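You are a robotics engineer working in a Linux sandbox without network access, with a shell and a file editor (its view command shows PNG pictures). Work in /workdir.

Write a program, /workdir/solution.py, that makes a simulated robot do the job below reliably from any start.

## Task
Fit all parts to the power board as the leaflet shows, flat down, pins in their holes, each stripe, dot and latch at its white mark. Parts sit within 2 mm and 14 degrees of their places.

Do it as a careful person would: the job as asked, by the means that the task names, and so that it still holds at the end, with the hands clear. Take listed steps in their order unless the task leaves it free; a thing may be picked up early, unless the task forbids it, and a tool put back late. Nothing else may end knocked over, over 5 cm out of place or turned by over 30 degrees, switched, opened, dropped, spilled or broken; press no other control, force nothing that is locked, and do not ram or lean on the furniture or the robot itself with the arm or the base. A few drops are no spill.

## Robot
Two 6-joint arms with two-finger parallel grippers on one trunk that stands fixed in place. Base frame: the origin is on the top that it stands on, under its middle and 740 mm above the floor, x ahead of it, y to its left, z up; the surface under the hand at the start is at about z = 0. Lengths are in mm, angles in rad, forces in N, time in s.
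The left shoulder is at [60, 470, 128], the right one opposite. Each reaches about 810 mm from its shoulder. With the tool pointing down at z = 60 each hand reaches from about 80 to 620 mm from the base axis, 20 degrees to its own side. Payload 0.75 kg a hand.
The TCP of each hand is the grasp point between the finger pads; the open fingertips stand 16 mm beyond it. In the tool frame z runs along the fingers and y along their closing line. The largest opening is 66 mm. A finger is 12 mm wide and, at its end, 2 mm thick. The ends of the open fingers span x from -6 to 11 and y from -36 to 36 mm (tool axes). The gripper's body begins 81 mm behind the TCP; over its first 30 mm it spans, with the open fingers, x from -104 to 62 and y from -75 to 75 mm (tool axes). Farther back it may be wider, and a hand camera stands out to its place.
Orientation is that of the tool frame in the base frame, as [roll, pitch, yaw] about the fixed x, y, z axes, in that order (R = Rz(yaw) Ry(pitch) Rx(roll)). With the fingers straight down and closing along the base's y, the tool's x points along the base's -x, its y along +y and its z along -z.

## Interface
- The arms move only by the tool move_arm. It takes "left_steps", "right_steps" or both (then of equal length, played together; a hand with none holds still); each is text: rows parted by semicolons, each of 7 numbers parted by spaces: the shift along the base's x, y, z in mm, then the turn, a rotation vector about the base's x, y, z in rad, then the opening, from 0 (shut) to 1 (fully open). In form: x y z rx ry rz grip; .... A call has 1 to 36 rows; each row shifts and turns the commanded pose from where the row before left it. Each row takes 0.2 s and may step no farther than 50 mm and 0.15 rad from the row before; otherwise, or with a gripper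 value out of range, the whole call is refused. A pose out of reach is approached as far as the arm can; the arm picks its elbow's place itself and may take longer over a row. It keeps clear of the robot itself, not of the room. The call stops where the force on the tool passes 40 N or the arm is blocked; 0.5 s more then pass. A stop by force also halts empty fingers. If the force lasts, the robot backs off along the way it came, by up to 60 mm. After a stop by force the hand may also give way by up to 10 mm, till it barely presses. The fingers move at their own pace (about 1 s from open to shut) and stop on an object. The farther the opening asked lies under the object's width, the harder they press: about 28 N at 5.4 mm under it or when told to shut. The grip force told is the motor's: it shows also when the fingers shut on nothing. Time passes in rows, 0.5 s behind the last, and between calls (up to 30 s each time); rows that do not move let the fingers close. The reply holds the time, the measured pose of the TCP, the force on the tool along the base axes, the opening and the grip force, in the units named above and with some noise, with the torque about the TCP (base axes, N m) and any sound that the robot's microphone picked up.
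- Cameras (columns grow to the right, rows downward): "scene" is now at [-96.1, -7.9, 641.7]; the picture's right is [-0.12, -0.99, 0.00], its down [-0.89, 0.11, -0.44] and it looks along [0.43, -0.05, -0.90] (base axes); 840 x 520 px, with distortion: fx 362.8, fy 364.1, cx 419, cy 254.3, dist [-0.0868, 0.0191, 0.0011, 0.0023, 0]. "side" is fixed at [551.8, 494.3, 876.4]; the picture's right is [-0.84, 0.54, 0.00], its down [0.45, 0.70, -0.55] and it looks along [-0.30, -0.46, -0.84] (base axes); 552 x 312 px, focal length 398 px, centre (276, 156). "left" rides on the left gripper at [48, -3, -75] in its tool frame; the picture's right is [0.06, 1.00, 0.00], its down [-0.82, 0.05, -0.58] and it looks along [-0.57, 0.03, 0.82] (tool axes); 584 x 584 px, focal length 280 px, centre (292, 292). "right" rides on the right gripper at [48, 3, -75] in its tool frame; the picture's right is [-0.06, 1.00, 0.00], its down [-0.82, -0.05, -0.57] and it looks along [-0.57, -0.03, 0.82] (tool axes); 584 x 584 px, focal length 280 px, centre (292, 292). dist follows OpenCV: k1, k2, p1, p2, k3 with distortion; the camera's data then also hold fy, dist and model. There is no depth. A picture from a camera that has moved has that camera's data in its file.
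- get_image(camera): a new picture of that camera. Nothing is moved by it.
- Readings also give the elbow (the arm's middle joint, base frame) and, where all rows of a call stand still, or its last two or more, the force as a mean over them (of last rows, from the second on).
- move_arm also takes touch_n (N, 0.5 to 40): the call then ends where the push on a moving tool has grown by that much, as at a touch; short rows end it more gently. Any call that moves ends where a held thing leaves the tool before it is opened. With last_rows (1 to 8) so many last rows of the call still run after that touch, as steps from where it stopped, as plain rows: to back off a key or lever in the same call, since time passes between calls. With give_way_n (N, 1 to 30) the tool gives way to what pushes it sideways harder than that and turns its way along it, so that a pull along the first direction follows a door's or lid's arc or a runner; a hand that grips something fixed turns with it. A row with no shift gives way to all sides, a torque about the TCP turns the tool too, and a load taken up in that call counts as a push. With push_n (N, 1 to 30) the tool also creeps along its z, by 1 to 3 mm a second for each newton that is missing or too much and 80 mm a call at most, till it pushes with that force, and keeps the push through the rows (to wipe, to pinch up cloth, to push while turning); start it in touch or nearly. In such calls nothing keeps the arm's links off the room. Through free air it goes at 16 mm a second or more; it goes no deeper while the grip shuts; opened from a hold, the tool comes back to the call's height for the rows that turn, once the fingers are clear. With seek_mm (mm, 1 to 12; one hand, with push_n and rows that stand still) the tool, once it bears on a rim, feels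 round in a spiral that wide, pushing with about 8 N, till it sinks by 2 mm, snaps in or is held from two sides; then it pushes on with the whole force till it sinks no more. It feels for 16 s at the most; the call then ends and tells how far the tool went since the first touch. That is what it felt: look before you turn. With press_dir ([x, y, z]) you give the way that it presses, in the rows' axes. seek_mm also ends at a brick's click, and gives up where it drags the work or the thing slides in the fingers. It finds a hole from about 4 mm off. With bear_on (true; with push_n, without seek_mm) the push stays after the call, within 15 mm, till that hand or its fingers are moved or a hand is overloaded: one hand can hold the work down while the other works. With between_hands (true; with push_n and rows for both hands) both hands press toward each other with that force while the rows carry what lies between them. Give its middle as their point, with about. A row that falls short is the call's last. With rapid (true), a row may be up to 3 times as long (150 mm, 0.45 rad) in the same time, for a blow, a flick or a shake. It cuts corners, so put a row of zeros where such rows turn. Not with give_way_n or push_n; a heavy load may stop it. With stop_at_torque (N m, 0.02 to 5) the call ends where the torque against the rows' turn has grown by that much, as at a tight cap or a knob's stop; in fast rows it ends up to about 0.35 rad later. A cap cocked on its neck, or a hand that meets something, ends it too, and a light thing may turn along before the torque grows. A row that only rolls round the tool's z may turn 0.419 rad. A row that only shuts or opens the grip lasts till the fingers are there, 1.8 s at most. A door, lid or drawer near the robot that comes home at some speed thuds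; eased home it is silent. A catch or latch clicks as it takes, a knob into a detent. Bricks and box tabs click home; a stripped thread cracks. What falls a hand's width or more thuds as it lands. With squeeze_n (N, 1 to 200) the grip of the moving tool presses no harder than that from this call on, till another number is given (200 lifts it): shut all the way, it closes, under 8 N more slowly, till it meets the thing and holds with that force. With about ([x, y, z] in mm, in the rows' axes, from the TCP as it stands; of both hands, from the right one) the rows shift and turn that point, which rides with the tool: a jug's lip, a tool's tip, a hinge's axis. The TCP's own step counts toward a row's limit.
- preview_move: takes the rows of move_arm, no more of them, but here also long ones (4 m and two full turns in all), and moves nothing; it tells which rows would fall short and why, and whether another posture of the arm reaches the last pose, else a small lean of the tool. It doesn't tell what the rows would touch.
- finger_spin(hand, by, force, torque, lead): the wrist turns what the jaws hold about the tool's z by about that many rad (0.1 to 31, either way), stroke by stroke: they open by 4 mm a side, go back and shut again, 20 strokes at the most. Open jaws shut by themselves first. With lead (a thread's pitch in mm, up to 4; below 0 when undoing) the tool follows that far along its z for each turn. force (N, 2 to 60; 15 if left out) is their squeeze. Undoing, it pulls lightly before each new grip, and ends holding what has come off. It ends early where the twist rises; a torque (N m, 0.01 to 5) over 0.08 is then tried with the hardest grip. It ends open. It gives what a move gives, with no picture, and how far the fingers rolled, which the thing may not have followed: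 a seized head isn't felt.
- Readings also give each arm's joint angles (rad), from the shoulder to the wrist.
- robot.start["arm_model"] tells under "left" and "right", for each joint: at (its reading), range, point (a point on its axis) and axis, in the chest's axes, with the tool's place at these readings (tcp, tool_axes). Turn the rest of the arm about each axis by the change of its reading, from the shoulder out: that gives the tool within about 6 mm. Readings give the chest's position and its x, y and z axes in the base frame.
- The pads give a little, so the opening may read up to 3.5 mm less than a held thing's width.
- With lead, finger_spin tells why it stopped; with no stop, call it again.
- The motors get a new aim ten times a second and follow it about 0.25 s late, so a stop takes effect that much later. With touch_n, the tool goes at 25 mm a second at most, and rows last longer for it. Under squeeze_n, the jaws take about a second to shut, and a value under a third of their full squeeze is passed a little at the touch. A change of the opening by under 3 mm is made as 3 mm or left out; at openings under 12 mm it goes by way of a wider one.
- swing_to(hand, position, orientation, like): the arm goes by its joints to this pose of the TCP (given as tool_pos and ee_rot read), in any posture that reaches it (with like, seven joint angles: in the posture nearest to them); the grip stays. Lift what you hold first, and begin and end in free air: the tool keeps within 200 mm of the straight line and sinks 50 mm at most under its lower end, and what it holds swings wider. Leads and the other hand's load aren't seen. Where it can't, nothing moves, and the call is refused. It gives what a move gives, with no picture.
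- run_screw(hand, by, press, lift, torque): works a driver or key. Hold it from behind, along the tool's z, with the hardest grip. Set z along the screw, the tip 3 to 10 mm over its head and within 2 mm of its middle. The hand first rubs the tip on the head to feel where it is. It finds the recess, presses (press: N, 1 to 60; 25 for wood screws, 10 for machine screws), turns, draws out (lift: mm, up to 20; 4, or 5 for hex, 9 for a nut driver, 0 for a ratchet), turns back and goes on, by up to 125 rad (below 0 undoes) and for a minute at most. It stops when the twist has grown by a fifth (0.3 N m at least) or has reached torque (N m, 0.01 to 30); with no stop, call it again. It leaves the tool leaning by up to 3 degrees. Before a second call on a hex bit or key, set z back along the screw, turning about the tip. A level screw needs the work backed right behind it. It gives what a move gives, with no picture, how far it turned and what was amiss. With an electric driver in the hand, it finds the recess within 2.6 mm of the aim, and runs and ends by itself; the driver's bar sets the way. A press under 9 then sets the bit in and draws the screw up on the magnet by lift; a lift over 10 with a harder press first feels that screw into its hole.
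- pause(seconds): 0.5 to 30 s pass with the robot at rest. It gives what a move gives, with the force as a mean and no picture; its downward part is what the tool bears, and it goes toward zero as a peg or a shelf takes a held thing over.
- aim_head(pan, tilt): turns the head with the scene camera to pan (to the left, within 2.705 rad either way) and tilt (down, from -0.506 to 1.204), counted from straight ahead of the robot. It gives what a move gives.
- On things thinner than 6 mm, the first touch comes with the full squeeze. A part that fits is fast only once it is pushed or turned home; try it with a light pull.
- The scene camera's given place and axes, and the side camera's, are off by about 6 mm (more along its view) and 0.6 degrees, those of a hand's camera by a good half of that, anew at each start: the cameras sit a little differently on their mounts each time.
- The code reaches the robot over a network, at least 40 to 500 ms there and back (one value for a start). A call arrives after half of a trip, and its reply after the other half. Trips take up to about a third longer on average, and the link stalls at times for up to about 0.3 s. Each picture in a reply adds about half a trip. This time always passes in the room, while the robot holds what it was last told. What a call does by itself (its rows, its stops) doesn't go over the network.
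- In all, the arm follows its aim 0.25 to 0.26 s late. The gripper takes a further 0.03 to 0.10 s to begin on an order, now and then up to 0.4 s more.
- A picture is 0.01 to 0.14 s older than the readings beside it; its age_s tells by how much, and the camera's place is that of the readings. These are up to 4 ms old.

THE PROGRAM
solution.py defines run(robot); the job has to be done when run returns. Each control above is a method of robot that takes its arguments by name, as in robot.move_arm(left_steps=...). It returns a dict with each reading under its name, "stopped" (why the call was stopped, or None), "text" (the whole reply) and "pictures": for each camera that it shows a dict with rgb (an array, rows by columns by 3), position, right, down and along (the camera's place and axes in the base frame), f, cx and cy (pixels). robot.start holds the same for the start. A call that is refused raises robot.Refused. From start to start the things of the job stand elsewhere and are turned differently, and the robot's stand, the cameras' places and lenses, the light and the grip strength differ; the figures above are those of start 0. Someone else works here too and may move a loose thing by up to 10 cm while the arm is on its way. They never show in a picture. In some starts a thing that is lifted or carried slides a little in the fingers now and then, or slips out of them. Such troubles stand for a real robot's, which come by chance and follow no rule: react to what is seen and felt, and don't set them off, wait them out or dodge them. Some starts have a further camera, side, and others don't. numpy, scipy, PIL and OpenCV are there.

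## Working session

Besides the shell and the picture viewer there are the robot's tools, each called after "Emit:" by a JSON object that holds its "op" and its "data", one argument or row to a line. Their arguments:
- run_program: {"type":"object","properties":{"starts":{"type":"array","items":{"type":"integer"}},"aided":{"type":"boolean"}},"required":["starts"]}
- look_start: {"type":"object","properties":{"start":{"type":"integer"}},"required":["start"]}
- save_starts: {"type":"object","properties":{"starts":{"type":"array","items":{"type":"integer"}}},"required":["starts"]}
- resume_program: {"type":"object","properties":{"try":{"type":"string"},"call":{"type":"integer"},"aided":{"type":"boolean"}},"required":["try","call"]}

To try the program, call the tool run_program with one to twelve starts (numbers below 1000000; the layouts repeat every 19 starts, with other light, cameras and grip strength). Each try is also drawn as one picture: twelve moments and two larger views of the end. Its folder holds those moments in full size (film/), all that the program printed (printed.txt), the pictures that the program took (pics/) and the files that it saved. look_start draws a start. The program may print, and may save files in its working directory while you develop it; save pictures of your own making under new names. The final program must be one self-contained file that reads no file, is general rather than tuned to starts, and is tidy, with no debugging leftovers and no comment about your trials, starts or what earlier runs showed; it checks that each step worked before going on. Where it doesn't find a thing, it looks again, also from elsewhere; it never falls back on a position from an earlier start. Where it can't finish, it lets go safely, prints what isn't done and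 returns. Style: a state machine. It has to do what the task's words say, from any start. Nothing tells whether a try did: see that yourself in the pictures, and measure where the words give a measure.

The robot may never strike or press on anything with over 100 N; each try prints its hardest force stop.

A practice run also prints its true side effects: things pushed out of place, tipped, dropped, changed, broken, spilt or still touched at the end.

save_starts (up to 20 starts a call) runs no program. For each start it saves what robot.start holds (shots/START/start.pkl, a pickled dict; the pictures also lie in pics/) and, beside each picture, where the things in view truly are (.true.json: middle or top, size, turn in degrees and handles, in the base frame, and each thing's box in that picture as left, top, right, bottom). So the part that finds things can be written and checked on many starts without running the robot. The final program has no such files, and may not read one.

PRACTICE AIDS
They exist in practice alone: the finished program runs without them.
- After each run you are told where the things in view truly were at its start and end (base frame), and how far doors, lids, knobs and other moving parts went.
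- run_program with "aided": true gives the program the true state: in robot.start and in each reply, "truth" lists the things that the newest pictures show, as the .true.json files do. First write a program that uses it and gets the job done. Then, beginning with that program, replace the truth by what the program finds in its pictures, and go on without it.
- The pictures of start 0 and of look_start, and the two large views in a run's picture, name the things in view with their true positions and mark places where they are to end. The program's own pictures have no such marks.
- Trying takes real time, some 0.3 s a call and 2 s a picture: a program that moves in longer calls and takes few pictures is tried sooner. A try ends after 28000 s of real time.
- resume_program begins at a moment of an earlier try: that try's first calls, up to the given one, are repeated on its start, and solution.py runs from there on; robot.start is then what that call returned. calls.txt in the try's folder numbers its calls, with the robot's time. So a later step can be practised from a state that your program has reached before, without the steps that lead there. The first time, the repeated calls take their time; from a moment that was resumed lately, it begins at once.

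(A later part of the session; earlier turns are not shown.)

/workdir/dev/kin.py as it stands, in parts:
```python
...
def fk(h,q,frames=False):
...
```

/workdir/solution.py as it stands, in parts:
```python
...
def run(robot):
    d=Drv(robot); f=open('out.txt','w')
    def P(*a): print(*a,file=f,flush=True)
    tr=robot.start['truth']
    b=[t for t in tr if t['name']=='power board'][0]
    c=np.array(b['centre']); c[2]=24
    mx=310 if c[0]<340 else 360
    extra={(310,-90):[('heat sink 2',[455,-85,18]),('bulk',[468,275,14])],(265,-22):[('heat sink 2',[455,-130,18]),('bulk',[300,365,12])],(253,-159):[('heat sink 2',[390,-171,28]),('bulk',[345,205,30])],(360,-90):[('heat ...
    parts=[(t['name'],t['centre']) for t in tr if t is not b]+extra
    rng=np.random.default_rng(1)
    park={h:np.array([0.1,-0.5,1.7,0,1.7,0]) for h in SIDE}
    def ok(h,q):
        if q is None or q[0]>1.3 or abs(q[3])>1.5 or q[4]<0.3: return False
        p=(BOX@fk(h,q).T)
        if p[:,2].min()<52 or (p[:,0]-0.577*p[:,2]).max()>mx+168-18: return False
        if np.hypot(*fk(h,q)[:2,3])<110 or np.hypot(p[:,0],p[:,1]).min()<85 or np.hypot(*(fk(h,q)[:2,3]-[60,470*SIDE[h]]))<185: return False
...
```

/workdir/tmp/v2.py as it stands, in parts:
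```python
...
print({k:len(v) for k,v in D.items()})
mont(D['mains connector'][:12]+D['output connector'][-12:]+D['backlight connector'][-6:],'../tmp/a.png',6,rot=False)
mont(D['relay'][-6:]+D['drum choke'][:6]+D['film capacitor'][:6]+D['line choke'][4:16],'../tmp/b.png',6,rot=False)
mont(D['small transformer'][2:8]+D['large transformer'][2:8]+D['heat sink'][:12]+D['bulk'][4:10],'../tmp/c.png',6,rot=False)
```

```bash
mkdir -p /workdir/src; cd /workdir/src
cat > 00_head.py <<'EOF'
"""Fits the seventeen parts to the power board, in the order of the leaflet."""
import itertools
import math
from dataclasses import dataclass, field

import cv2
import numpy as np
from scipy.optimize import least_squares
from scipy.spatial.transform import Rotation

cv2.setNumThreads(1)
EOF
cat > 10_geometry.py <<'EOF'


# ---------------------------------------------------------------- geometry

EX, EY, EZ = np.eye(3)


def rx(a):
    c, s = math.cos(a), math.sin(a)
    return np.array([[1, 0, 0], [0, c, -s], [0, s, c]])


def ry(a):
    c, s = math.cos(a), math.sin(a)
    return np.array([[c, 0, s], [0, 1, 0], [-s, 0, c]])


def rz(a):
    c, s = math.cos(a), math.sin(a)
    return np.array([[c, -s, 0], [s, c, 0], [0, 0, 1]])


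def turn(vector):
    return cv2.Rodrigues(np.asarray(vector, float))[0]


def turn_vector(R):
    return Rotation.from_matrix(R).as_rotvec()


def pose(R=np.eye(3), p=(0, 0, 0)):
    T = np.eye(4)
    T[:3, :3], T[:3, 3] = R, p
    return T


def inv(T):
    return pose(T[:3, :3].T, -T[:3, :3].T @ T[:3, 3])


def carry(T, points):
    return np.asarray(points, float) @ T[:3, :3].T + T[:3, 3]


def small(x):
    """The pose made of a shift and a rotation vector."""
    return pose(turn(x[3:6]), x[:3])


def moved(T, shift=(0, 0, 0), spin=(0, 0, 0)):
    """T shifted along, and turned in its place about, the base's axes."""
    return pose(turn(spin) @ T[:3, :3], T[:3, 3] + shift)


def gap(A, B):
    """The shift and the turn, in the base's axes, that lead from B to A."""
    return np.r_[A[:3, 3] - B[:3, 3], turn_vector(A[:3, :3] @ B[:3, :3].T)]


def norm(v):
    return float(np.linalg.norm(v))


def unit(v):
    return np.asarray(v, float) / norm(v)


def wrap(angle):
    return (angle + np.pi) % (2 * np.pi) - np.pi


def yaw_of(T):
    return math.atan2(T[1, 0], T[0, 0])


# ---------------------------------------------------------------- the arms' build

SIDES = {'left': 1.0, 'right': -1.0}
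JOINT_MIN = np.array([-3.05, -1.81, 0.04, -3.05, -1.83, -3.05])
JOINT_MAX = np.array([3.05, 1.22, 3.10, 3.05, 2.19, 3.05])
UPPER_ARM, FOREARM, HAND = np.array([59.55, 0, 300.0]), 300.0, 199.7
DOWN = np.diag([-1.0, 1.0, -1.0])


def shoulder(side):
    return np.array([60.0, 470.0 * side, 128.0])


def links(side, q):
    """The tool's pose, the elbow and the wrist at the joint angles q."""
    upper = rz(-side * q[0]) @ ry(q[1])
    fore = upper @ ry(q[2])
    elbow = shoulder(side) + upper @ UPPER_ARM
    wrist = elbow + fore[:, 2] * FOREARM
    R = fore @ rz(-side * q[3]) @ ry(q[4]) @ rz(-side * q[5])
    return pose(R, wrist + R[:, 2] * HAND), elbow, wrist


def forward(side, q):
    return links(side, q)[0]


def inverse(side, T):
    """The joint angles that give the tool pose T, or None where it is too far."""
    w = T[:3, 3] - T[:3, 2] * HAND - shoulder(side)
    upper = norm(UPPER_ARM)
    cosine = (w @ w - upper ** 2 - FOREARM ** 2) / (2 * upper * FOREARM)
    if abs(cosine) > 1:
        return None
    waist, bend = math.atan2(w[1], w[0]), math.acos(cosine)
    crook = math.atan2(UPPER_ARM[0], UPPER_ARM[2])
    lean = (math.atan2(math.hypot(w[0], w[1]), w[2]) - crook
            - math.atan2(FOREARM * math.sin(bend), upper + FOREARM * cosine))
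    M = (rz(waist) @ ry(lean + bend + crook)).T @ T[:3, :3]
    return np.array([-side * waist, lean, bend + crook, -side * math.atan2(M[1, 2], M[0, 2]),
                     math.acos(min(1.0, max(-1.0, M[2, 2]))), -side * math.atan2(M[2, 1], -M[2, 0])])


def camera_mount(side):
    """The hand camera's pose in the tool frame, by the drawing."""
    return pose(rz(math.radians(90 - 3.42 * side)) @ rx(math.radians(-35.11)), (48, -2.9 * side, -75))


def tool_reading(reply, name):
    return pose(Rotation.from_euler('xyz', reply[name + '_ee_rot']).as_matrix(), reply[name + '_tool_pos'])


# ---------------------------------------------------------------- pictures

class View:
    """A picture without distortion, and the pose of its camera."""

    def __init__(self, picture):
        self.rgb = np.ascontiguousarray(picture['rgb'])
        self.f, self.centre = picture['f'], np.array([picture['cx'], picture['cy']]) - 0.5
        if picture.get('dist') is not None:
            K = np.array([[self.f, 0, self.centre[0]], [0, self.f, self.centre[1]], [0, 0, 1]])
            raw = K.copy()
            raw[1, 1] = picture['fy']
            self.rgb = cv2.undistort(self.rgb, raw, np.asarray(picture['dist'], float), None, K)
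        axes = np.array([picture['right'], picture['down'], picture['along']]).T
        self.told = pose(Rotation.from_matrix(axes).as_matrix(), picture['position'])
        self.pose = self.told
        self.size = np.array(self.rgb.shape[1::-1])

    def project(self, points, camera=None):
        camera = self.pose if camera is None else camera
        local = (points - camera[:3, 3]) @ camera[:3, :3]
        return local[..., :2] / np.maximum(local[..., 2:], 1.0) * self.f + self.centre

    def rays(self, pixels):
        flat = (np.asarray(pixels, float) - self.centre) / self.f
        return np.concatenate([flat, np.ones_like(flat[..., :1])], -1) @ self.pose[:3, :3].T

    def ground(self, pixels, z):
        """Where these pixels lie if they are at the height z."""
        rays = self.rays(pixels)
        return self.pose[:3, 3] + rays * (z - self.pose[2, 3]) / np.minimum(rays[..., 2:], -1e-3)

    def holds(self, pixels, margin=2):
        return ((pixels >= margin) & (pixels <= self.size - 1 - margin)).all(-1)

    def flatten(self, image, plane, half, step):
        """The image as seen square onto a plane (rows along its y), and where it is valid."""
        u, v = (np.arange(-round(h / step), round(h / step) + 1) * step for h in half)
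        grid = plane[:3, 3] + u[None, :, None] * plane[:3, 0] + v[:, None, None] * plane[:3, 1]
        pixels = self.project(grid).astype(np.float32)
        return cv2.remap(image, pixels, None, cv2.INTER_LINEAR), self.holds(pixels)
EOF
cat > 20_board.py <<'EOF'


# ---------------------------------------------------------------- the board

BOARD_Z = 24.0
BOARD_HALF = np.array([120.0, 75.0])


@dataclass
class Place:
    """A footprint: the part's kind, its middle on the board and its turn in degrees."""
    label: str
    kind: str
    at: tuple
    angle: float = 0.0

    @property
    def pose(self):
        return pose(rz(math.radians(self.angle)), (*self.at, 0))


PLACES = [
    Place('CN1', 'mains connector', (-100, -52)),
    Place('CN2', 'output connector', (103, 32), -90),
    Place('CN3', 'backlight connector', (103, -32), -90),
    Place('L2', 'drum choke', (26, -50)),
    Place('K1', 'relay', (-60, 6)),
    Place('L1', 'line choke', (-99, 40)),
    Place('CX1', 'film capacitor', (-99, -8)),
    Place('CX2', 'film capacitor', (-60, 52)),
    Place('T1', 'large transformer', (26, -2)),
    Place('T2', 'small transformer', (-58, -46)),
    Place('C2', 'small capacitor', (69, 51)),
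    Place('C3', 'small capacitor', (69, 17)),
    Place('C4', 'small capacitor', (69, -17), 180),
    Place('C5', 'small capacitor', (69, -51), 180),
    Place('C1', 'bulk capacitor', (-16, 40), 90),
    Place('D1', 'heat sink', (28, 52)),
    Place('Q1', 'heat sink', (-16, -16)),
]


def row_of(count, pitch, y=0.0):
    return [((k - (count - 1) / 2) * pitch, y) for k in range(count)]


PINS = {
    'mains connector': row_of(2, 8),
    'output connector': row_of(4, 6),
    'backlight connector': row_of(3, 6),
    'drum choke': row_of(2, 6),
    'relay': [(-3, 5), (7, 5), (-7, 0), (7, -5)],
    'line choke': row_of(2, 13, 5) + row_of(2, 13, -5),
    'film capacitor': row_of(2, 22.5),
    'large transformer': row_of(4, 5, 12) + row_of(2, 20, -12),
    'small transformer': row_of(3, 5, 7) + row_of(2, 10, -7),
    'small capacitor': row_of(2, 5),
    'bulk capacitor': row_of(2, 10),
    'heat sink': row_of(2, 26, 1) + row_of(3, 5.45, -6),
}
FRAMES = {
    'mains connector': (18, 12), 'output connector': (28, 12), 'backlight connector': (22, 12),
    'relay': (21, 18), 'line choke': (24, 19), 'film capacitor': (28, 13),
    'large transformer': (34, 32), 'small transformer': (22, 22), 'heat sink': (36, 20),
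}
RINGS = {'drum choke': 8.5, 'small capacitor': 8.5, 'bulk capacitor': 14.5}
TABS = {'mains connector': (-3, 6, 3, 9.5), 'output connector': (-3, 6, 3, 9.5),
        'backlight connector': (-3, 6, 3, 9.5), 'relay': (-13.5, -6, -10.5, 6)}
DOTS = {'large transformer': (-8, -18.2), 'small transformer': (-5, -13.2)}


def corners_of(x0, y0, x1, y1):
    return [(x0, y0), (x1, y0), (x1, y1), (x0, y1)]


class Print:
    """The white print of the board, drawn from its list of places, and its match to pictures."""
    HALF = BOARD_HALF + 12

    def __init__(self):
        step = 0.1
        sheet = np.full([2 * round(h / step) + 1 for h in self.HALF[::-1]], 200, np.uint8)
        keys = []

        def fill(T, outline, value):
            points = (carry(T, np.c_[outline, np.zeros(len(outline))])[:, :2] + self.HALF) / step
            cv2.fillPoly(sheet, [np.round(points * 16).astype(np.int32)], value, cv2.LINE_8, 4)

        def disc(centre, radius, start=0.0, end=2 * np.pi):
            angles = np.linspace(start, end, 60)
            return np.add(centre, radius * np.c_[np.cos(angles), np.sin(angles)])

        fill(pose(), corners_of(*-BOARD_HALF, *BOARD_HALF), 50)
        for place in PLACES:
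            T, kind, spots = place.pose, place.kind, list(PINS[place.kind])
            if kind in FRAMES:
                half = np.array(FRAMES[kind]) / 2
                fill(T, corners_of(*(-half - 0.3), *(half + 0.3)), 250)
                fill(T, corners_of(*(-half + 0.4), *(half - 0.4)), 50)
                spots += corners_of(*-half, *half)
            else:
                fill(T, disc((0, 0), RINGS[kind] + 0.3), 250)
                fill(T, disc((0, 0), RINGS[kind] - 0.4), 50)
                if kind != 'drum choke':
                    fill(T, disc((0, 0), RINGS[kind], np.pi / 2, 1.5 * np.pi), 250)
                    spots += [(0, RINGS[kind]), (0, -RINGS[kind])]
            if kind in TABS:
                fill(T, corners_of(*TABS[kind]), 250)
            if kind in DOTS:
                fill(T, disc(DOTS[kind], 1.6), 250)
            for pin in PINS[kind]:
                fill(T, disc(pin, 1.8), 200)
                fill(T, disc(pin, 0.9), 15)
            keys += list(carry(T, np.c_[spots, np.zeros(len(spots))]))
        self.keys = np.array(keys)
        self.middles = np.array([place.pose[:3, 3] for place in PLACES])
        sheet = sheet.astype(np.float32)
        self.sheets = {n * step: cv2.GaussianBlur(sheet, (0, 0), 2.5 + 0.35 * n)[::n, ::n].copy()
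                       for n in (5, 10, 30)}

    @staticmethod
    def whiteness(rgb):
        """0 on the board's brown, 1 on all that is white, grey or blue."""
        rgb = cv2.GaussianBlur(rgb.astype(np.float32), (0, 0), 0.6) + 6
        return np.clip((rgb[..., 2] / rgb[..., 0] - 0.4) / 0.4, 0, 1)

    def search(self, view, guess, reach, angles, scales=(1.0,)):
        """The best fit of the whole print near a guess: its score, pose and apparent scale."""
        step, best = 3.0, (-1.0, guess, 1.0)
        sheet, image = self.sheets[step], self.whiteness(view.rgb)
        for angle, scale in itertools.product(angles, scales):
            plane = guess @ pose(rz(angle))
            flat, valid = view.flatten(image, plane, (self.HALF + reach) * scale, step * scale / 2)
            flat[~valid] = 0.5
            scores = cv2.matchTemplate(cv2.pyrDown(flat), sheet, cv2.TM_CCOEFF_NORMED)
            _, score, _, at = cv2.minMaxLoc(scores)
            if score > best[0]:
                shift = (np.array(at) * step - reach) * scale
                best = (score, plane @ pose(p=(*shift, 0)), scale)
        return best

    def marks(self, view, board, coarse, reach):
        """Points of the print and the pixels where they show, sought within reach of their guess."""
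        step, radius, keys = (1.0, 17, self.middles) if coarse else (0.5, 9, self.keys)
        blue = view.rgb[..., 2].astype(np.float32)
        if coarse:
            blue = cv2.GaussianBlur(blue, (0, 0), 0.8)
        slack = math.ceil(reach / step)
        flat, valid = view.flatten(blue, board, self.HALF + slack * step, step)
        points, found = [], []
        for key in keys:
            x, y = np.round((key[:2] + self.HALF) / step).astype(int) - radius
            side = 2 * radius + 1
            window = np.s_[y:y + side + 2 * slack, x:x + side + 2 * slack]
            if not valid[y + slack:y + slack + side, x + slack:x + slack + side].all():
                continue
            scores = cv2.matchTemplate(flat[window], self.sheets[step][y:y + side, x:x + side],
                                       cv2.TM_CCOEFF_NORMED)
            _, score, _, (i, j) = cv2.minMaxLoc(scores)
            if score < (0.5 if coarse else 0.75) or not (0 < i < 2 * slack and 0 < j < 2 * slack):
                continue
            peak = [0.5 * (a - c) / min(a - 2 * b + c, -1e-6)
                    for a, b, c in (scores[j, i - 1:i + 2], scores[j - 1:j + 2, i])]
            points.append(key)
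            found.append(key + [*((np.array([i, j]) + peak - slack) * step), 0])
        if not points:
            return np.zeros((0, 3)), np.zeros((0, 2))
        return np.array(points), view.project(carry(board, found))

    def register(self, view, board, doubt):
        """Moves the view's camera, within its doubt (mm, rad), so that the print fits the picture.

        Gives the points of the print that fit and their pixels."""
        prior = view.pose
        stages = [(True, 9), (True, 4)] * (doubt[0] > 4) + [(False, 3)] + [(False, 1.5)]
        x = np.zeros(6)
        for coarse, reach in stages:
            points, pixels = self.marks(view, board, coarse, reach)
            if len(points) < 4:
                view.pose = prior
                return points[:0], pixels[:0]
            world, noise = carry(board, points), 1.5 if coarse else 0.3

            def misses(x):
                return view.project(world, prior @ small(x)) - pixels

            x = least_squares(lambda x: np.r_[misses(x).ravel() / noise, x / np.repeat(doubt, 3)], x,
                              loss='soft_l1', x_scale=np.repeat([1, 0.005], 3), ftol=1e-4).x
            view.pose = prior @ small(x)
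        good = np.linalg.norm(misses(x), axis=1) < 1.0
        return points[good], pixels[good]
EOF
cat > ../dev/build.py <<'EOF'
import glob,sys
def core(upto='99'):
    return ''.join(open(f).read() for f in sorted(glob.glob('/workdir/src/[0-9]*.py')) if f.split('/')[-1][:2]<=upto)
if __name__=='__main__':
    s=core()
    open('/workdir/dev/core.py','w').write(s)
    if len(sys.argv)>1:
        if sys.argv[1]!='final': s+='\n\n'+open(sys.argv[1]).read()
        open('/workdir/solution.py','w').write(s)
    compile(s,'s','exec'); print(len(s.splitlines()),'lines')
EOF
cd ../dev; export PYTHONPATH=.:$PYTHONPATH; python3 build.py
cat > ../tmp/t_board.py <<'EOF'
from core import *
import pickle,time,json,glob
np.set_printoptions(precision=3,suppress=True,linewidth=170)
P=Print()
for s in range(19):
    st=pickle.load(open(f'../shots/{s}/start.pkl','rb'))
    b=[t for t in json.load(open(f'../shots/{s}/pics/000_scene.true.json'))['things'] if t['name']=='power board'][0]
    v=View(st['pictures']['scene']); t=time.time()
    sc,B,_=P.search(v,pose(p=(310,0,24)),180,np.radians(np.arange(0,360,4)))
    print(s,round(sc,2),B[:2,3]-b['centre'][:2],round(np.degrees(yaw_of(B))),b['yaw'],round(time.time()-t,1))
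EOF
python3 ../tmp/t_board.py
```

```text
370 lines
0 0.91 [-12.621   7.57 ] -88 -90.0 0.7
1 0.93 [-6.769  5.488] -88 -90.0 0.6
2 0.93 [ 0.76  -2.224] -88 -90.0 0.7
3 0.92 [0.419 1.993] -92 -90.0 0.7
4 0.93 [-6.979 11.484] -88 -90.0 0.7
5 0.92 [ 8.498 -4.068] -92 -90.0 0.6
6 0.94 [-6.665  2.49 ] -88 -90.0 0.6
7 0.92 [-2.684 -0.901] -92 -90.0 0.6
8 0.95 [ 7.034 -4.919] -160 -159.0 0.7
9 0.91 [-20.464   5.724] -92 -90.0 0.7
10 0.92 [-2.684 -0.901] -92 -90.0 0.7
11 0.94 [ -6.807 -12.539] -92 -90.0 0.7
12 0.94 [-21.275   2.975] -92 -90.0 0.7
13 0.93 [-0.392 -0.756] -92 -90.0 0.7
14 0.93 [-2.972 11.341] -92 -90.0 0.8
15 0.92 [ 2.684 -0.901] -88 -90.0 0.8
16 0.93 [ 2.016 11.798] -88 -90.0 0.7
17 0.91 [-2.811  2.003] -24 -22.0 0.8
18 0.94 [0.628 7.989] -92 -90.0 0.8
```

```bash
cd /workdir/dev; export PYTHONPATH=.:$PYTHONPATH
cat > ../tmp/t_reg.py <<'EOF'
from core import *
import pickle,time,json,glob
np.set_printoptions(precision=2,suppress=True,linewidth=170)
P=Print()
BP={0:((310,10),-90),1:((360,-40),-90),17:((265,16),-22),8:((253,-42),-159)}
out={}
for run,s in (('004',0),('004',1),('004',17),('007',0),('007',1),('007',17),('007',8)):
    L=pickle.load(open(f'../runs/{run}_start{s}/log.pkl','rb'))
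    B=pose(rz(np.radians(BP[s][1])),(*BP[s][0],24))
    line=[];t=time.time()
    for i,e in enumerate(L):
        if e[0]!='pic' or e[1] not in SIDES or (run=='007' and e[4]!='calib'): continue
        v=View(e[2])
        sc,Bs,scale=P.search(v,B,60,np.radians(np.arange(-9,10,3)),(0.88,0.94,1,1.06,1.13))
        # camera moved so that the board appears at B
        c=v.pose[:3,3]; Bs2=Bs.copy(); Bs2[:3,3]=c+(Bs[:3,3]-c)/scale
        v.pose=B@inv(Bs2)@v.pose
        pts,pix=P.register(v,B,(20,0.1))
        r=np.linalg.norm(v.project(carry(B,pts))-pix,axis=1) if len(pts) else np.zeros(1)
        line.append('%.2f/%d/%.2f'%(sc,len(pts),np.sqrt((r**2).mean())))
        if len(pts)>12: out.setdefault((run,s),[]).append(dict(h=e[1],pts=pts,pix=pix,told=v.told,tool=tool_reading(e[3],e[1]),q=np.delete(e[3][e[1]+'_joint angles'],2),cam=v.pose,B=B))
    print(run,s,round((time.time()-t)/len(line),2),' '.join(line))
pickle.dump(out,open('../tmp/reg.pkl','wb'))
EOF
python3 ../tmp/t_reg.py
```

```text
004 0 0.2 0.78/87/0.13 0.75/70/0.17 0.76/91/0.12 0.76/81/0.14 0.84/104/0.11 0.72/85/0.12 0.79/90/0.12 0.80/94/0.14 0.84/73/0.17 0.74/84/0.13 0.78/92/0.13 0.73/80/0.19 0.68/66/0.17 0.55/64/0.16 0.79/88/0.13 0.66/80/0.13 0.77/86/0.15 0.89/105/0.12 0.80/87/0.14 0.56/57/0.12 0.58/75/0.11 0.78/87/0.12 0.62/70/0.10 0.69/87/0.10 0.78/92/0.11 0.63/71/0.11 0.69/90/0.11 0.69/69/0.12 0.78/76/0.11 0.79/92/0.11 0.65/74/0.11 0.71/75/0.13 0.61/78/0.12 0.78/90/0.11 0.59/71/0.19 0.84/104/0.11 0.57/63/0.15 0.81/96/0.12 0.53/51/0.12 0.52/64/0.13 0.46/42/0.10 0.71/77/0.12 0.65/71/0.09 0.63/73/0.15
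004 1 0.21 0.86/97/0.13 0.85/101/0.14 0.83/78/0.14 0.78/87/0.13 0.87/93/0.19 0.67/60/0.16 0.75/70/0.15 0.71/70/0.17 0.92/100/0.12 0.87/80/0.16 0.83/97/0.15 0.85/89/0.15 0.84/94/0.11 0.80/79/0.19 0.67/58/0.18 0.81/78/0.21 0.82/64/0.16 0.80/85/0.18 0.89/101/0.15 0.90/96/0.17 0.73/70/0.13 0.72/65/0.11 0.72/60/0.20 0.75/74/0.14 0.91/75/0.13 0.85/94/0.14 0.81/86/0.14 0.71/85/0.13 0.79/92/0.18 0.75/81/0.14 0.70/58/0.13 0.63/73/0.11 0.84/101/0.12 0.70/73/0.14 0.77/81/0.17 0.82/94/0.14 0.63/80/0.15 0.59/59/0.13 0.70/84/0.15 0.54/43/0.19 0.76/65/0.13 0.64/75/0.13 0.78/71/0.14 0.75/74/0.16
004 17 0.21 0.80/96/0.13 0.69/76/0.14 0.77/87/0.14 0.69/66/0.19 0.79/95/0.16 0.57/57/0.14 0.75/86/0.12 0.68/83/0.12 0.68/76/0.16 0.63/61/0.18 0.74/81/0.11 0.54/44/0.18 0.70/83/0.17 0.68/69/0.12 0.69/62/0.14 0.68/74/0.12 0.77/45/0.23 0.60/67/0.14 0.67/75/0.12 0.70/64/0.15 0.75/79/0.13 0.70/73/0.16 0.68/66/0.11 0.74/82/0.15 0.84/99/0.13 0.78/86/0.22 0.84/84/0.20 0.66/64/0.14 0.77/37/0.19 0.75/86/0.14 0.56/44/0.22 0.82/79/0.14 0.51/49/0.17 0.79/89/0.12 0.91/102/0.16 0.74/62/0.15 0.66/78/0.14 0.67/71/0.15 0.79/83/0.13 0.78/77/0.21 0.76/81/0.14 0.92/100/0.12 0.51/46/0.15 0.82/89/0.13
007 0 0.21 0.69/84/0.13 0.57/63/0.13 0.70/69/0.16 0.90/105/0.12 0.85/103/0.11 0.87/102/0.12 0.65/78/0.11 0.64/68/0.12 0.68/81/0.13 0.75/91/0.14 0.74/97/0.16 0.65/74/0.11 0.68/72/0.13 0.68/70/0.13 0.69/87/0.12 0.78/95/0.12 0.64/79/0.13 0.73/86/0.15 0.47/56/0.16 0.48/54/0.15
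007 1 0.22 0.73/77/0.15 0.69/68/0.19 0.83/101/0.12 0.89/101/0.16 0.84/89/0.12 0.78/75/0.17 0.72/56/0.19 0.80/71/0.16 0.59/45/0.14 0.76/90/0.14 0.75/100/0.13 0.72/97/0.13 0.49/58/0.13 0.72/75/0.15 0.75/51/0.17 0.86/93/0.14 0.63/72/0.18 0.86/92/0.13 0.71/71/0.13 0.73/90/0.15
007 17 0.22 0.73/90/0.15 0.68/89/0.13 0.69/81/0.20 0.84/96/0.13 0.77/82/0.16 0.78/91/0.15 0.69/81/0.15 0.60/75/0.16 0.67/73/0.12 0.78/90/0.16 0.72/85/0.14 0.80/85/0.13 0.90/92/0.12 0.85/92/0.11 0.75/85/0.11 0.78/86/0.18 0.79/62/0.17 0.72/72/0.12 0.76/82/0.14 0.82/94/0.17
007 8 0.2 0.61/63/0.24 0.63/64/0.15 0.74/56/0.16 0.84/96/0.17 0.79/28/0.22 0.67/15/0.22 0.85/97/0.16 0.80/100/0.15 0.74/93/0.16 0.65/73/0.15 0.77/88/0.12 0.56/49/0.13 0.58/62/0.13 0.48/67/0.12 0.50/56/0.15 0.54/49/0.16 0.51/0/0.00 0.68/83/0.15 0.56/0/0.00 0.42/0/0.00
```

```bash
cd /workdir/dev; export PYTHONPATH=.:$PYTHONPATH
cat > ../tmp/t_cal.py <<'EOF'
from core import *
import pickle,time,json,glob
np.set_printoptions(precision=2,suppress=True,linewidth=190)
D=pickle.load(open('../tmp/reg.pkl','rb'))
for key,V in D.items():
  print(key,len(V))
  for src in ('q','tool','told','mix'):
    Q=[]
    for d in V:
        s=SIDES[d['h']]
        a,b,c=d['q'],inverse(s,d['tool']),inverse(s,d['told']@inv(camera_mount(s)))
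        Q.append({'q':a,'tool':b,'told':c,'mix':(a+b+c)/3}[src])
    def res(x,ret=False):
        out=[]
        for d,q in zip(V,Q):
            s=SIDES[d['h']]; y=x[6:18] if s>0 else x[18:30]
            C=forward(s,q+y[:6])@small(y[6:])@camera_mount(s)
            Ct=d['B']@small(x[:6])@inv(d['B'])@d['cam']
            # evaluate at a point 110 mm in front of the camera
            F=pose(p=(0,0,110))
            out.append(gap(Ct@F,C@F))
        out=np.array(out)
        if ret: return out
        pri=np.r_[[10,10,3,.002,.002,.05],np.tile(np.r_[[.04]*6,[4]*3,[.008]*3],2)]
        return np.r_[(out/[.4,.4,.4,.002,.002,.002]).ravel(),x/pri]
    x=least_squares(res,np.zeros(30),loss='soft_l1',x_scale='jac').x
    r=res(x,True)*[1,1,1,1e3,1e3,1e3]
    print('  ',src,r.std(0),1.48*np.median(abs(r),0),'board',x[:6]*[1,1,1,1e3,1e3,1e3])
    if src=='tool':
        for y in (x[6:18],x[18:]): print('        ',np.degrees(y[:6]),y[6:9],np.degrees(y[9:]))
EOF
python3 ../tmp/t_cal.py
```

```text
('004', 0) 44
   q [0.44 0.41 0.43 2.29 1.68 2.47] [0.41 0.42 0.37 2.07 1.47 2.36] board [ 2.49 -4.93  0.27  3.43  0.61 -7.1 ]
   tool [0.27 0.35 0.35 2.16 1.59 2.73] [0.28 0.26 0.26 1.72 1.19 2.44] board [ 2.37 -5.    0.5   4.31  1.17 -6.92]
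         [ 0.2  -0.21 -0.02  0.7   0.61  0.38] [ 2.72  2.52 -0.19] [ 0.15 -0.11 -0.02]
         [ 0.09 -0.38  0.42 -1.31  1.71 -1.19] [ 3.44  0.54 -4.69] [-0.2   0.19 -0.04]
   told [0.16 0.1  0.16 0.4  0.78 0.36] [0.16 0.09 0.15 0.36 0.6  0.25] board [ 2.94 -4.41  1.37  4.38  1.75 -5.92]
   mix [0.23 0.24 0.25 1.48 1.13 1.72] [0.21 0.22 0.17 1.27 1.1  1.76] board [ 2.6  -4.77  0.71  4.02  1.15 -6.64]
('004', 1) 44
   q [0.41 0.44 0.46 1.99 2.45 2.79] [0.38 0.37 0.33 1.54 2.51 2.18] board [-2.56  2.64  0.13  0.6  -0.22  7.59]
   tool [0.31 0.41 0.32 2.02 2.26 2.7 ] [0.28 0.37 0.2  1.94 2.23 2.25] board [-2.35  2.6   0.05  0.18 -0.94  7.92]
         [-0.72  0.09 -0.12  0.65  0.76 -2.06] [ 1.48 -4.1  -4.43] [-0.14 -0.05  0.06]
         [ 0.2   0.01 -0.24  0.52 -1.19  2.83] [ 3.73 -0.53 -3.86] [0.28 0.35 0.07]
   told [0.16 0.11 0.17 0.57 0.68 0.39] [0.17 0.13 0.2  0.5  0.71 0.33] board [-2.24  2.18  0.8   0.45 -0.62  7.55]
   mix [0.23 0.28 0.27 1.33 1.68 1.82] [0.18 0.27 0.21 1.27 1.43 1.7 ] board [-2.36  2.5   0.31  0.43 -0.64  7.57]
('004', 17) 44
   q [0.35 0.39 0.39 1.86 1.7  2.58] [0.33 0.27 0.47 1.83 1.08 2.43] board [ 7.71  3.74 -1.39 -2.02  2.97 -6.08]
   tool [0.29 0.34 0.31 1.45 1.46 2.57] [0.31 0.33 0.19 1.48 1.43 2.05] board [ 7.7   3.49 -1.   -1.74  1.98 -6.92]
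         [ 1.03  0.33 -0.01 -2.35 -3.    0.5 ] [ 6.25 -2.67 -1.29] [ 0.01  0.21 -0.02]
         [-0.4   0.17 -0.05  0.72 -1.84  2.35] [ 0.85 -1.93 -1.2 ] [ 0.19 -0.07  0.07]
   told [0.18 0.15 0.23 1.14 0.69 0.69] [0.11 0.14 0.25 0.82 0.61 0.61] board [ 8.17  4.01  0.   -0.6   2.82 -7.05]
   mix [0.22 0.23 0.25 1.33 1.05 1.75] [0.19 0.21 0.25 1.36 0.91 1.45] board [ 7.8   3.77 -0.78 -1.41  2.67 -6.62]
('007', 0) 20
   q [0.44 0.44 0.29 1.9  1.83 1.69] [0.28 0.39 0.25 1.68 2.65 1.6 ] board [ 1.26 -4.51 -1.54  3.23  1.49 -5.33]
   tool [0.3  0.44 0.27 2.16 1.56 1.54] [0.22 0.47 0.33 1.88 2.16 1.33] board [ 1.44 -4.6  -1.09  3.11  1.45 -5.4 ]
         [ 0.07 -0.25  0.07  0.76  0.66  0.42] [2.28 2.75 1.41] [ 0.15 -0.1  -0.02]
         [ 0.06 -0.01 -0.03 -1.29  1.82 -1.4 ] [ 3.22  0.3  -4.06] [-0.2   0.16 -0.05]
   told [0.14 0.18 0.3  0.36 1.51 0.34] [0.1  0.14 0.17 0.38 0.34 0.36] board [ 2.61 -4.15  0.65  3.49  2.15 -4.23]
   mix [0.25 0.32 0.18 1.25 1.14 1.08] [0.21 0.32 0.1  1.1  1.51 1.03] board [ 1.8  -4.4  -0.63  3.13  1.78 -4.95]
('007', 1) 20
   q [0.33 0.43 0.39 3.25 2.91 1.82] [0.22 0.43 0.36 2.03 3.24 1.86] board [-2.63  2.06 -0.46 -1.07 -1.08  7.6 ]
   tool [0.23 0.33 0.33 3.68 2.63 1.61] [0.21 0.28 0.17 2.19 2.82 0.77] board [-2.43  2.1  -0.9  -1.04 -0.83  7.42]
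         [-0.7   0.06 -0.08  0.73  0.82 -1.96] [ 1.26 -3.88 -3.42] [-0.2  -0.13  0.06]
         [ 0.22  0.05 -0.19  0.58 -1.21  2.77] [ 3.72 -0.65 -3.44] [0.31 0.35 0.07]
   told [0.12 0.08 0.14 0.57 0.8  0.43] [0.14 0.09 0.15 0.41 0.57 0.39] board [-2.49  2.36  0.49  0.1  -0.21  7.36]
   mix [0.2  0.24 0.21 2.4  1.86 1.13] [0.17 0.19 0.16 1.57 2.18 1.18] board [-2.54  2.12 -0.25 -0.67 -0.67  7.67]
('007', 17) 20
   q [0.28 0.44 0.44 2.06 1.9  1.92] [0.27 0.2  0.22 2.45 1.72 2.21] board [ 8.2   4.26 -0.48  0.37  1.14 -7.61]
   tool [0.28 0.3  0.32 1.92 2.16 1.57] [0.27 0.21 0.3  2.08 2.49 1.31] board [ 7.84  3.92 -1.1  -0.26  1.87 -9.14]
         [ 1.02  0.32 -0.16 -2.42 -2.81  0.45] [ 6.   -2.32 -0.2 ] [-0.02  0.25 -0.02]
         [-0.43  0.15 -0.09  0.75 -1.84  2.38] [ 0.85 -1.81 -0.83] [ 0.24 -0.12  0.07]
   told [0.16 0.12 0.11 0.69 0.74 0.5 ] [0.17 0.08 0.13 0.73 0.76 0.58] board [ 8.84  4.39  0.2  -0.43  2.49 -6.44]
   mix [0.21 0.22 0.24 1.32 1.26 1.16] [0.19 0.12 0.14 1.65 1.22 1.33] board [ 8.27  4.2  -0.56 -0.14  1.84 -7.65]
('007', 8) 17
   q [0.38 0.66 0.42 2.05 2.66 1.63] [0.25 0.43 0.24 1.61 1.61 1.82] board [ 0.72  2.66 -3.23 -4.63 -5.43  1.26]
   tool [0.37 0.66 0.39 2.16 2.61 1.51] [0.26 0.21 0.19 1.58 2.26 1.33] board [ 0.54  2.66 -3.37 -3.71 -6.36  1.02]
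         [-1.49  0.2   0.5   4.23 -0.37 -1.04] [ 3.77  0.17 -1.4 ] [-0.13  0.56  0.04]
         [ 2.05  1.44 -0.41 -6.33 -0.88  2.1 ] [2.75 1.   1.82] [0.16 0.36 0.06]
   told [0.22 0.28 0.2  1.32 1.01 0.64] [0.18 0.23 0.21 1.02 0.95 0.54] board [ 1.89  3.97 -2.33 -4.92 -8.4   2.61]
   mix [0.28 0.49 0.31 1.7  1.86 1.13] [0.26 0.25 0.21 1.13 1.11 1.1 ] board [ 0.99  3.07 -3.03 -4.42 -6.72  1.47]
```

```bash
cd /workdir/dev; export PYTHONPATH=.:$PYTHONPATH
cat > ../tmp/t_cal2.py <<'EOF'
from core import *
import kin
import pickle,time,json,glob
np.set_printoptions(precision=2,suppress=True,linewidth=190)
D=pickle.load(open('../tmp/reg.pkl','rb'))
def torque(h,q):
    T,P,A=kin.fk(h,q,True)
    ms=[((P[1]+P[2])/2,0.8,1),(P[2]*0.55+P[3]*0.45,0.75,2),((T@[-8,0,-130,1])[:3],0.9,5)]
    return np.array([sum(m*9.81e-3*np.cross(c-P[j],[0,0,-1])@A[j] for c,m,k in ms if k>=j) for j in range(6)])
S={}
for (run,s),V in D.items(): S.setdefault(s,[]).extend(V)
for key,V in S.items():
  print(key,len(V))
  Q=[inverse(SIDES[d['h']],d['told']@inv(camera_mount(SIDES[d['h']]))) for d in V]
  TQ=[torque(d['h'],q) for d,q in zip(V,Q)]
  for use in ('','b','g','bg','gs','gc'):
    def res(x,ret=False):
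        out=[]
        for d,q,tq in zip(V,Q,TQ):
            s=SIDES[d['h']]; y=x[6:42] if s>0 else x[42:]
            q=q+y[:6]+('g' in use)*y[12:18]*tq+('s' in use)*y[24:30]*np.tanh(tq/0.05)+('c' in use)*y[30:36]*(q-[.8,.3,1.5,0,1.3,0])
            C=forward(s,q)@small(y[6:12])@camera_mount(s)
            if 'b' in use: C=small(y[18:24])@C
            Ct=d['B']@small(x[:6])@inv(d['B'])@d['cam']
            F=pose(p=(0,0,110))
            out.append(gap(Ct@F,C@F))
        out=np.array(out)
        if ret: return out
        pri=np.r_[[10,10,3,.01,.01,.05],np.tile(np.r_[[.06]*6,[4]*3,[.008]*3,[.01]*6,[3]*3,[.005]*3,[.005]*6,[.01]*6],2)]
        return np.r_[(out/[.1,.1,.1,.0004,.0004,.0004]).ravel(),x/pri]
    x=least_squares(res,np.zeros(78),loss='soft_l1',x_scale='jac',ftol=1e-5).x
    r=res(x,True)*[1,1,1,1e3,1e3,1e3]
    print('  %3s'%use,r.std(0),1.48*np.median(abs(r),0),'board',x[:6]*[1,1,1,1e3,1e3,1e3])
    if use in('g','b'):
        for y in (x[6:42],x[42:]): print('        ',np.degrees(y[:6]),y[6:9],np.degrees(y[9:12]),y[12:18]*1e3 if use=='g' else y[18:24]*[1,1,1,1e3,1e3,1e3])
EOF
time python3 ../tmp/t_cal2.py
```

```text
0 64
      [0.16 0.17 0.23 0.38 1.11 0.35] [0.17 0.12 0.14 0.39 0.57 0.31] board [ 2.8  -4.28  1.17  4.42  2.27 -5.49]
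    b [0.18 0.17 0.22 0.38 1.04 0.33] [0.15 0.12 0.12 0.41 0.59 0.29] board [ 2.64 -3.77  0.97  3.87  2.4  -5.07]
         [ 0.1  -0.18 -0.03  0.66  0.62  0.37] [ 2.62  2.48 -0.77] [ 0.14 -0.13 -0.01] [ 0.1  -0.08 -0.05  0.11  0.62 -0.16]
         [-0.01 -0.57  0.38 -1.35  1.8  -1.35] [ 3.21  0.27 -5.4 ] [-0.19  0.15 -0.02] [ 0.22  0.31 -0.91 -1.08  1.35  0.33]
    g [0.16 0.16 0.21 0.44 1.04 0.35] [0.16 0.12 0.14 0.34 0.58 0.3 ] board [ 2.65 -4.19  1.12  4.55  2.44 -5.44]
         [ 0.14 -0.22  0.01  0.65  0.62  0.38] [ 2.61  2.47 -0.7 ] [ 0.15 -0.12 -0.01] [-0.    0.08 -0.24  0.55  0.93 -0.32]
         [ 0.03 -0.27  0.17 -1.34  1.77 -1.31] [ 3.18  0.32 -5.36] [-0.19  0.15 -0.02] [-0.   -0.28  0.63  0.36 -0.22 -1.84]
   bg [0.17 0.16 0.21 0.42 1.   0.33] [0.16 0.12 0.14 0.37 0.51 0.25] board [ 2.21 -3.79  0.89  3.88  3.37 -4.6 ]
   gs [0.15 0.16 0.21 0.44 1.03 0.35] [0.15 0.12 0.14 0.31 0.52 0.29] board [ 2.64 -4.19  1.1   4.52  2.45 -5.43]
   gc [0.16 0.16 0.21 0.42 1.08 0.35] [0.15 0.1  0.14 0.38 0.49 0.25] board [ 2.8  -4.2   1.03  4.57  2.3  -5.52]
1 64
      [0.15 0.11 0.18 0.57 0.73 0.38] [0.17 0.1  0.2  0.49 0.73 0.31] board [-2.26  2.2   0.91  0.54 -0.49  7.39]
    b [0.14 0.1  0.13 0.49 0.51 0.28] [0.13 0.09 0.13 0.42 0.5  0.24] board [-2.56  1.73 -0.47 -0.48  1.02  8.61]
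         [-0.73  0.46 -0.29  0.72  0.84 -2.02] [ 1.27 -3.98 -4.94] [-0.18 -0.06  0.03] [ 0.05  0.08  0.36 -2.47 -2.89  0.03]
         [ 0.32  0.04 -0.39  0.44 -1.12  2.91] [ 3.72 -0.42 -4.27] [0.3  0.34 0.04] [-0.2  -0.3   0.11  1.92  2.15 -0.28]
    g [0.16 0.12 0.15 0.53 0.61 0.39] [0.16 0.09 0.16 0.43 0.51 0.26] board [-2.05  2.2   1.1   0.87 -0.75  7.15]
         [-0.72  0.17 -0.72  0.65  0.81 -2.08] [ 1.34 -3.94 -4.95] [-0.19 -0.08  0.03] [ -0.    -0.05   2.23  -3.1    0.15 -19.09]
         [ 0.21 -0.2  -0.39  0.47 -1.06  2.9 ] [ 3.74 -0.46 -4.49] [0.29 0.34 0.04] [ 0.    0.24  0.46  0.31 -0.37  2.7 ]
   bg [0.14 0.1  0.12 0.48 0.48 0.28] [0.14 0.09 0.11 0.35 0.49 0.26] board [-2.56  1.74 -0.36 -0.28  1.4   8.53]
   gs [0.16 0.12 0.15 0.53 0.61 0.39] [0.16 0.09 0.16 0.41 0.5  0.27] board [-2.06  2.2   1.07  0.87 -0.76  7.18]
   gc [0.14 0.11 0.15 0.52 0.55 0.29] [0.15 0.1  0.11 0.4  0.52 0.26] board [-1.58  1.87  1.33  0.73 -1.16  6.91]
17 64
      [0.17 0.16 0.2  1.06 0.79 0.7 ] [0.15 0.12 0.17 0.78 0.65 0.54] board [ 8.28  4.08  0.01 -0.71  3.08 -6.99]
    b [0.15 0.18 0.15 0.91 0.56 0.61] [0.15 0.14 0.09 0.73 0.57 0.49] board [ 7.59  3.58  0.54 -3.24  1.07 -6.26]
         [ 1.08  0.02 -0.14 -2.31 -2.76  0.41] [ 6.25 -2.73 -2.16] [-0.01  0.17 -0.01] [-0.43  0.54 -2.97  2.95  0.76  0.51]
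         [-0.36  0.25 -0.14  0.81 -1.87  2.47] [ 0.85 -1.91 -1.69] [ 0.2  -0.09  0.04] [-0.2  -0.62  1.86 -1.93 -0.65 -0.4 ]
    g [0.17 0.14 0.18 0.86 0.67 0.68] [0.13 0.11 0.17 0.73 0.62 0.58] board [ 7.95  4.11 -0.15 -0.76  2.93 -6.66]
         [ 1.06  0.29 -0.62 -2.36 -2.8   0.4 ] [ 6.15 -2.7  -1.41] [-0.01  0.19 -0.01] [-0.    0.07  2.78  8.2  -0.13  3.6 ]
         [-0.42  0.08 -0.29  0.83 -1.8   2.46] [ 0.88 -1.92 -1.95] [ 0.19 -0.08  0.04] [ 0.    0.12  0.82 -1.32 -0.98 -9.75]
   bg [0.16 0.16 0.15 0.82 0.61 0.59] [0.13 0.12 0.11 0.68 0.62 0.5 ] board [ 7.42  3.73  0.43 -2.56  1.43 -6.07]
   gs [0.16 0.14 0.18 0.85 0.7  0.69] [0.13 0.12 0.18 0.7  0.51 0.57] board [ 7.93  4.1  -0.18 -0.81  3.   -6.68]
   gc [0.17 0.15 0.17 0.77 0.6  0.63] [0.14 0.12 0.16 0.58 0.51 0.58] board [ 7.72  3.88 -0.15 -1.19  3.05 -6.67]
8 17
      [0.24 0.28 0.26 1.05 0.81 0.68] [0.25 0.19 0.25 0.52 0.76 0.69] board [ 1.91  3.59 -3.24 -7.45 -9.9   2.74]
    b [0.1  0.18 0.16 0.83 0.49 0.86] [0.08 0.14 0.17 0.27 0.29 0.24] board [ 1.97  3.89 -0.39 -7.59 -7.06  0.3 ]
         [-1.45  0.34  0.24  4.25 -0.18 -1.17] [ 3.83 -0.08 -1.89] [-0.13  0.51  0.02] [ 0.02 -0.36  2.3   2.92  0.86  0.08]
         [ 1.75  0.63  0.16 -5.92 -0.9   1.9 ] [2.65 1.13 0.73] [0.16 0.34 0.03] [ 0.02  0.75 -1.64 -4.94 -3.54  0.34]
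    g [0.15 0.27 0.15 0.74 0.95 0.61] [0.09 0.13 0.13 0.68 0.9  0.45] board [ 1.64  4.   -3.46 -6.09 -9.86  1.44]
         [-1.55  0.51  1.44  4.36 -0.1  -1.2 ] [ 3.83 -0.1  -1.67] [-0.13  0.52  0.02] [ 0.    0.18 -7.04 -1.    7.09  6.88]
         [ 1.92  1.53 -1.06 -6.2  -0.91  2.09] [2.95 1.06 0.72] [0.14 0.34 0.03] [ 0.   -0.58  4.47 -1.61  4.01  5.15]
   bg [0.12 0.17 0.14 0.55 0.52 0.72] [0.09 0.1  0.08 0.26 0.29 0.28] board [ 1.69  4.21  0.08 -6.86 -6.56  0.41]
   gs [0.15 0.29 0.16 0.56 0.82 0.53] [0.13 0.08 0.15 0.54 1.   0.46] board [ 1.36  4.12 -3.22 -5.48 -9.58  1.88]
   gc [0.11 0.26 0.17 0.51 0.65 0.53] [0.08 0.08 0.07 0.54 0.49 0.39] board [ 0.97  3.7  -3.86 -7.12 -9.17  2.06]
real	4m14.827s
user	5m24.159s
sys	0m0.104s
```

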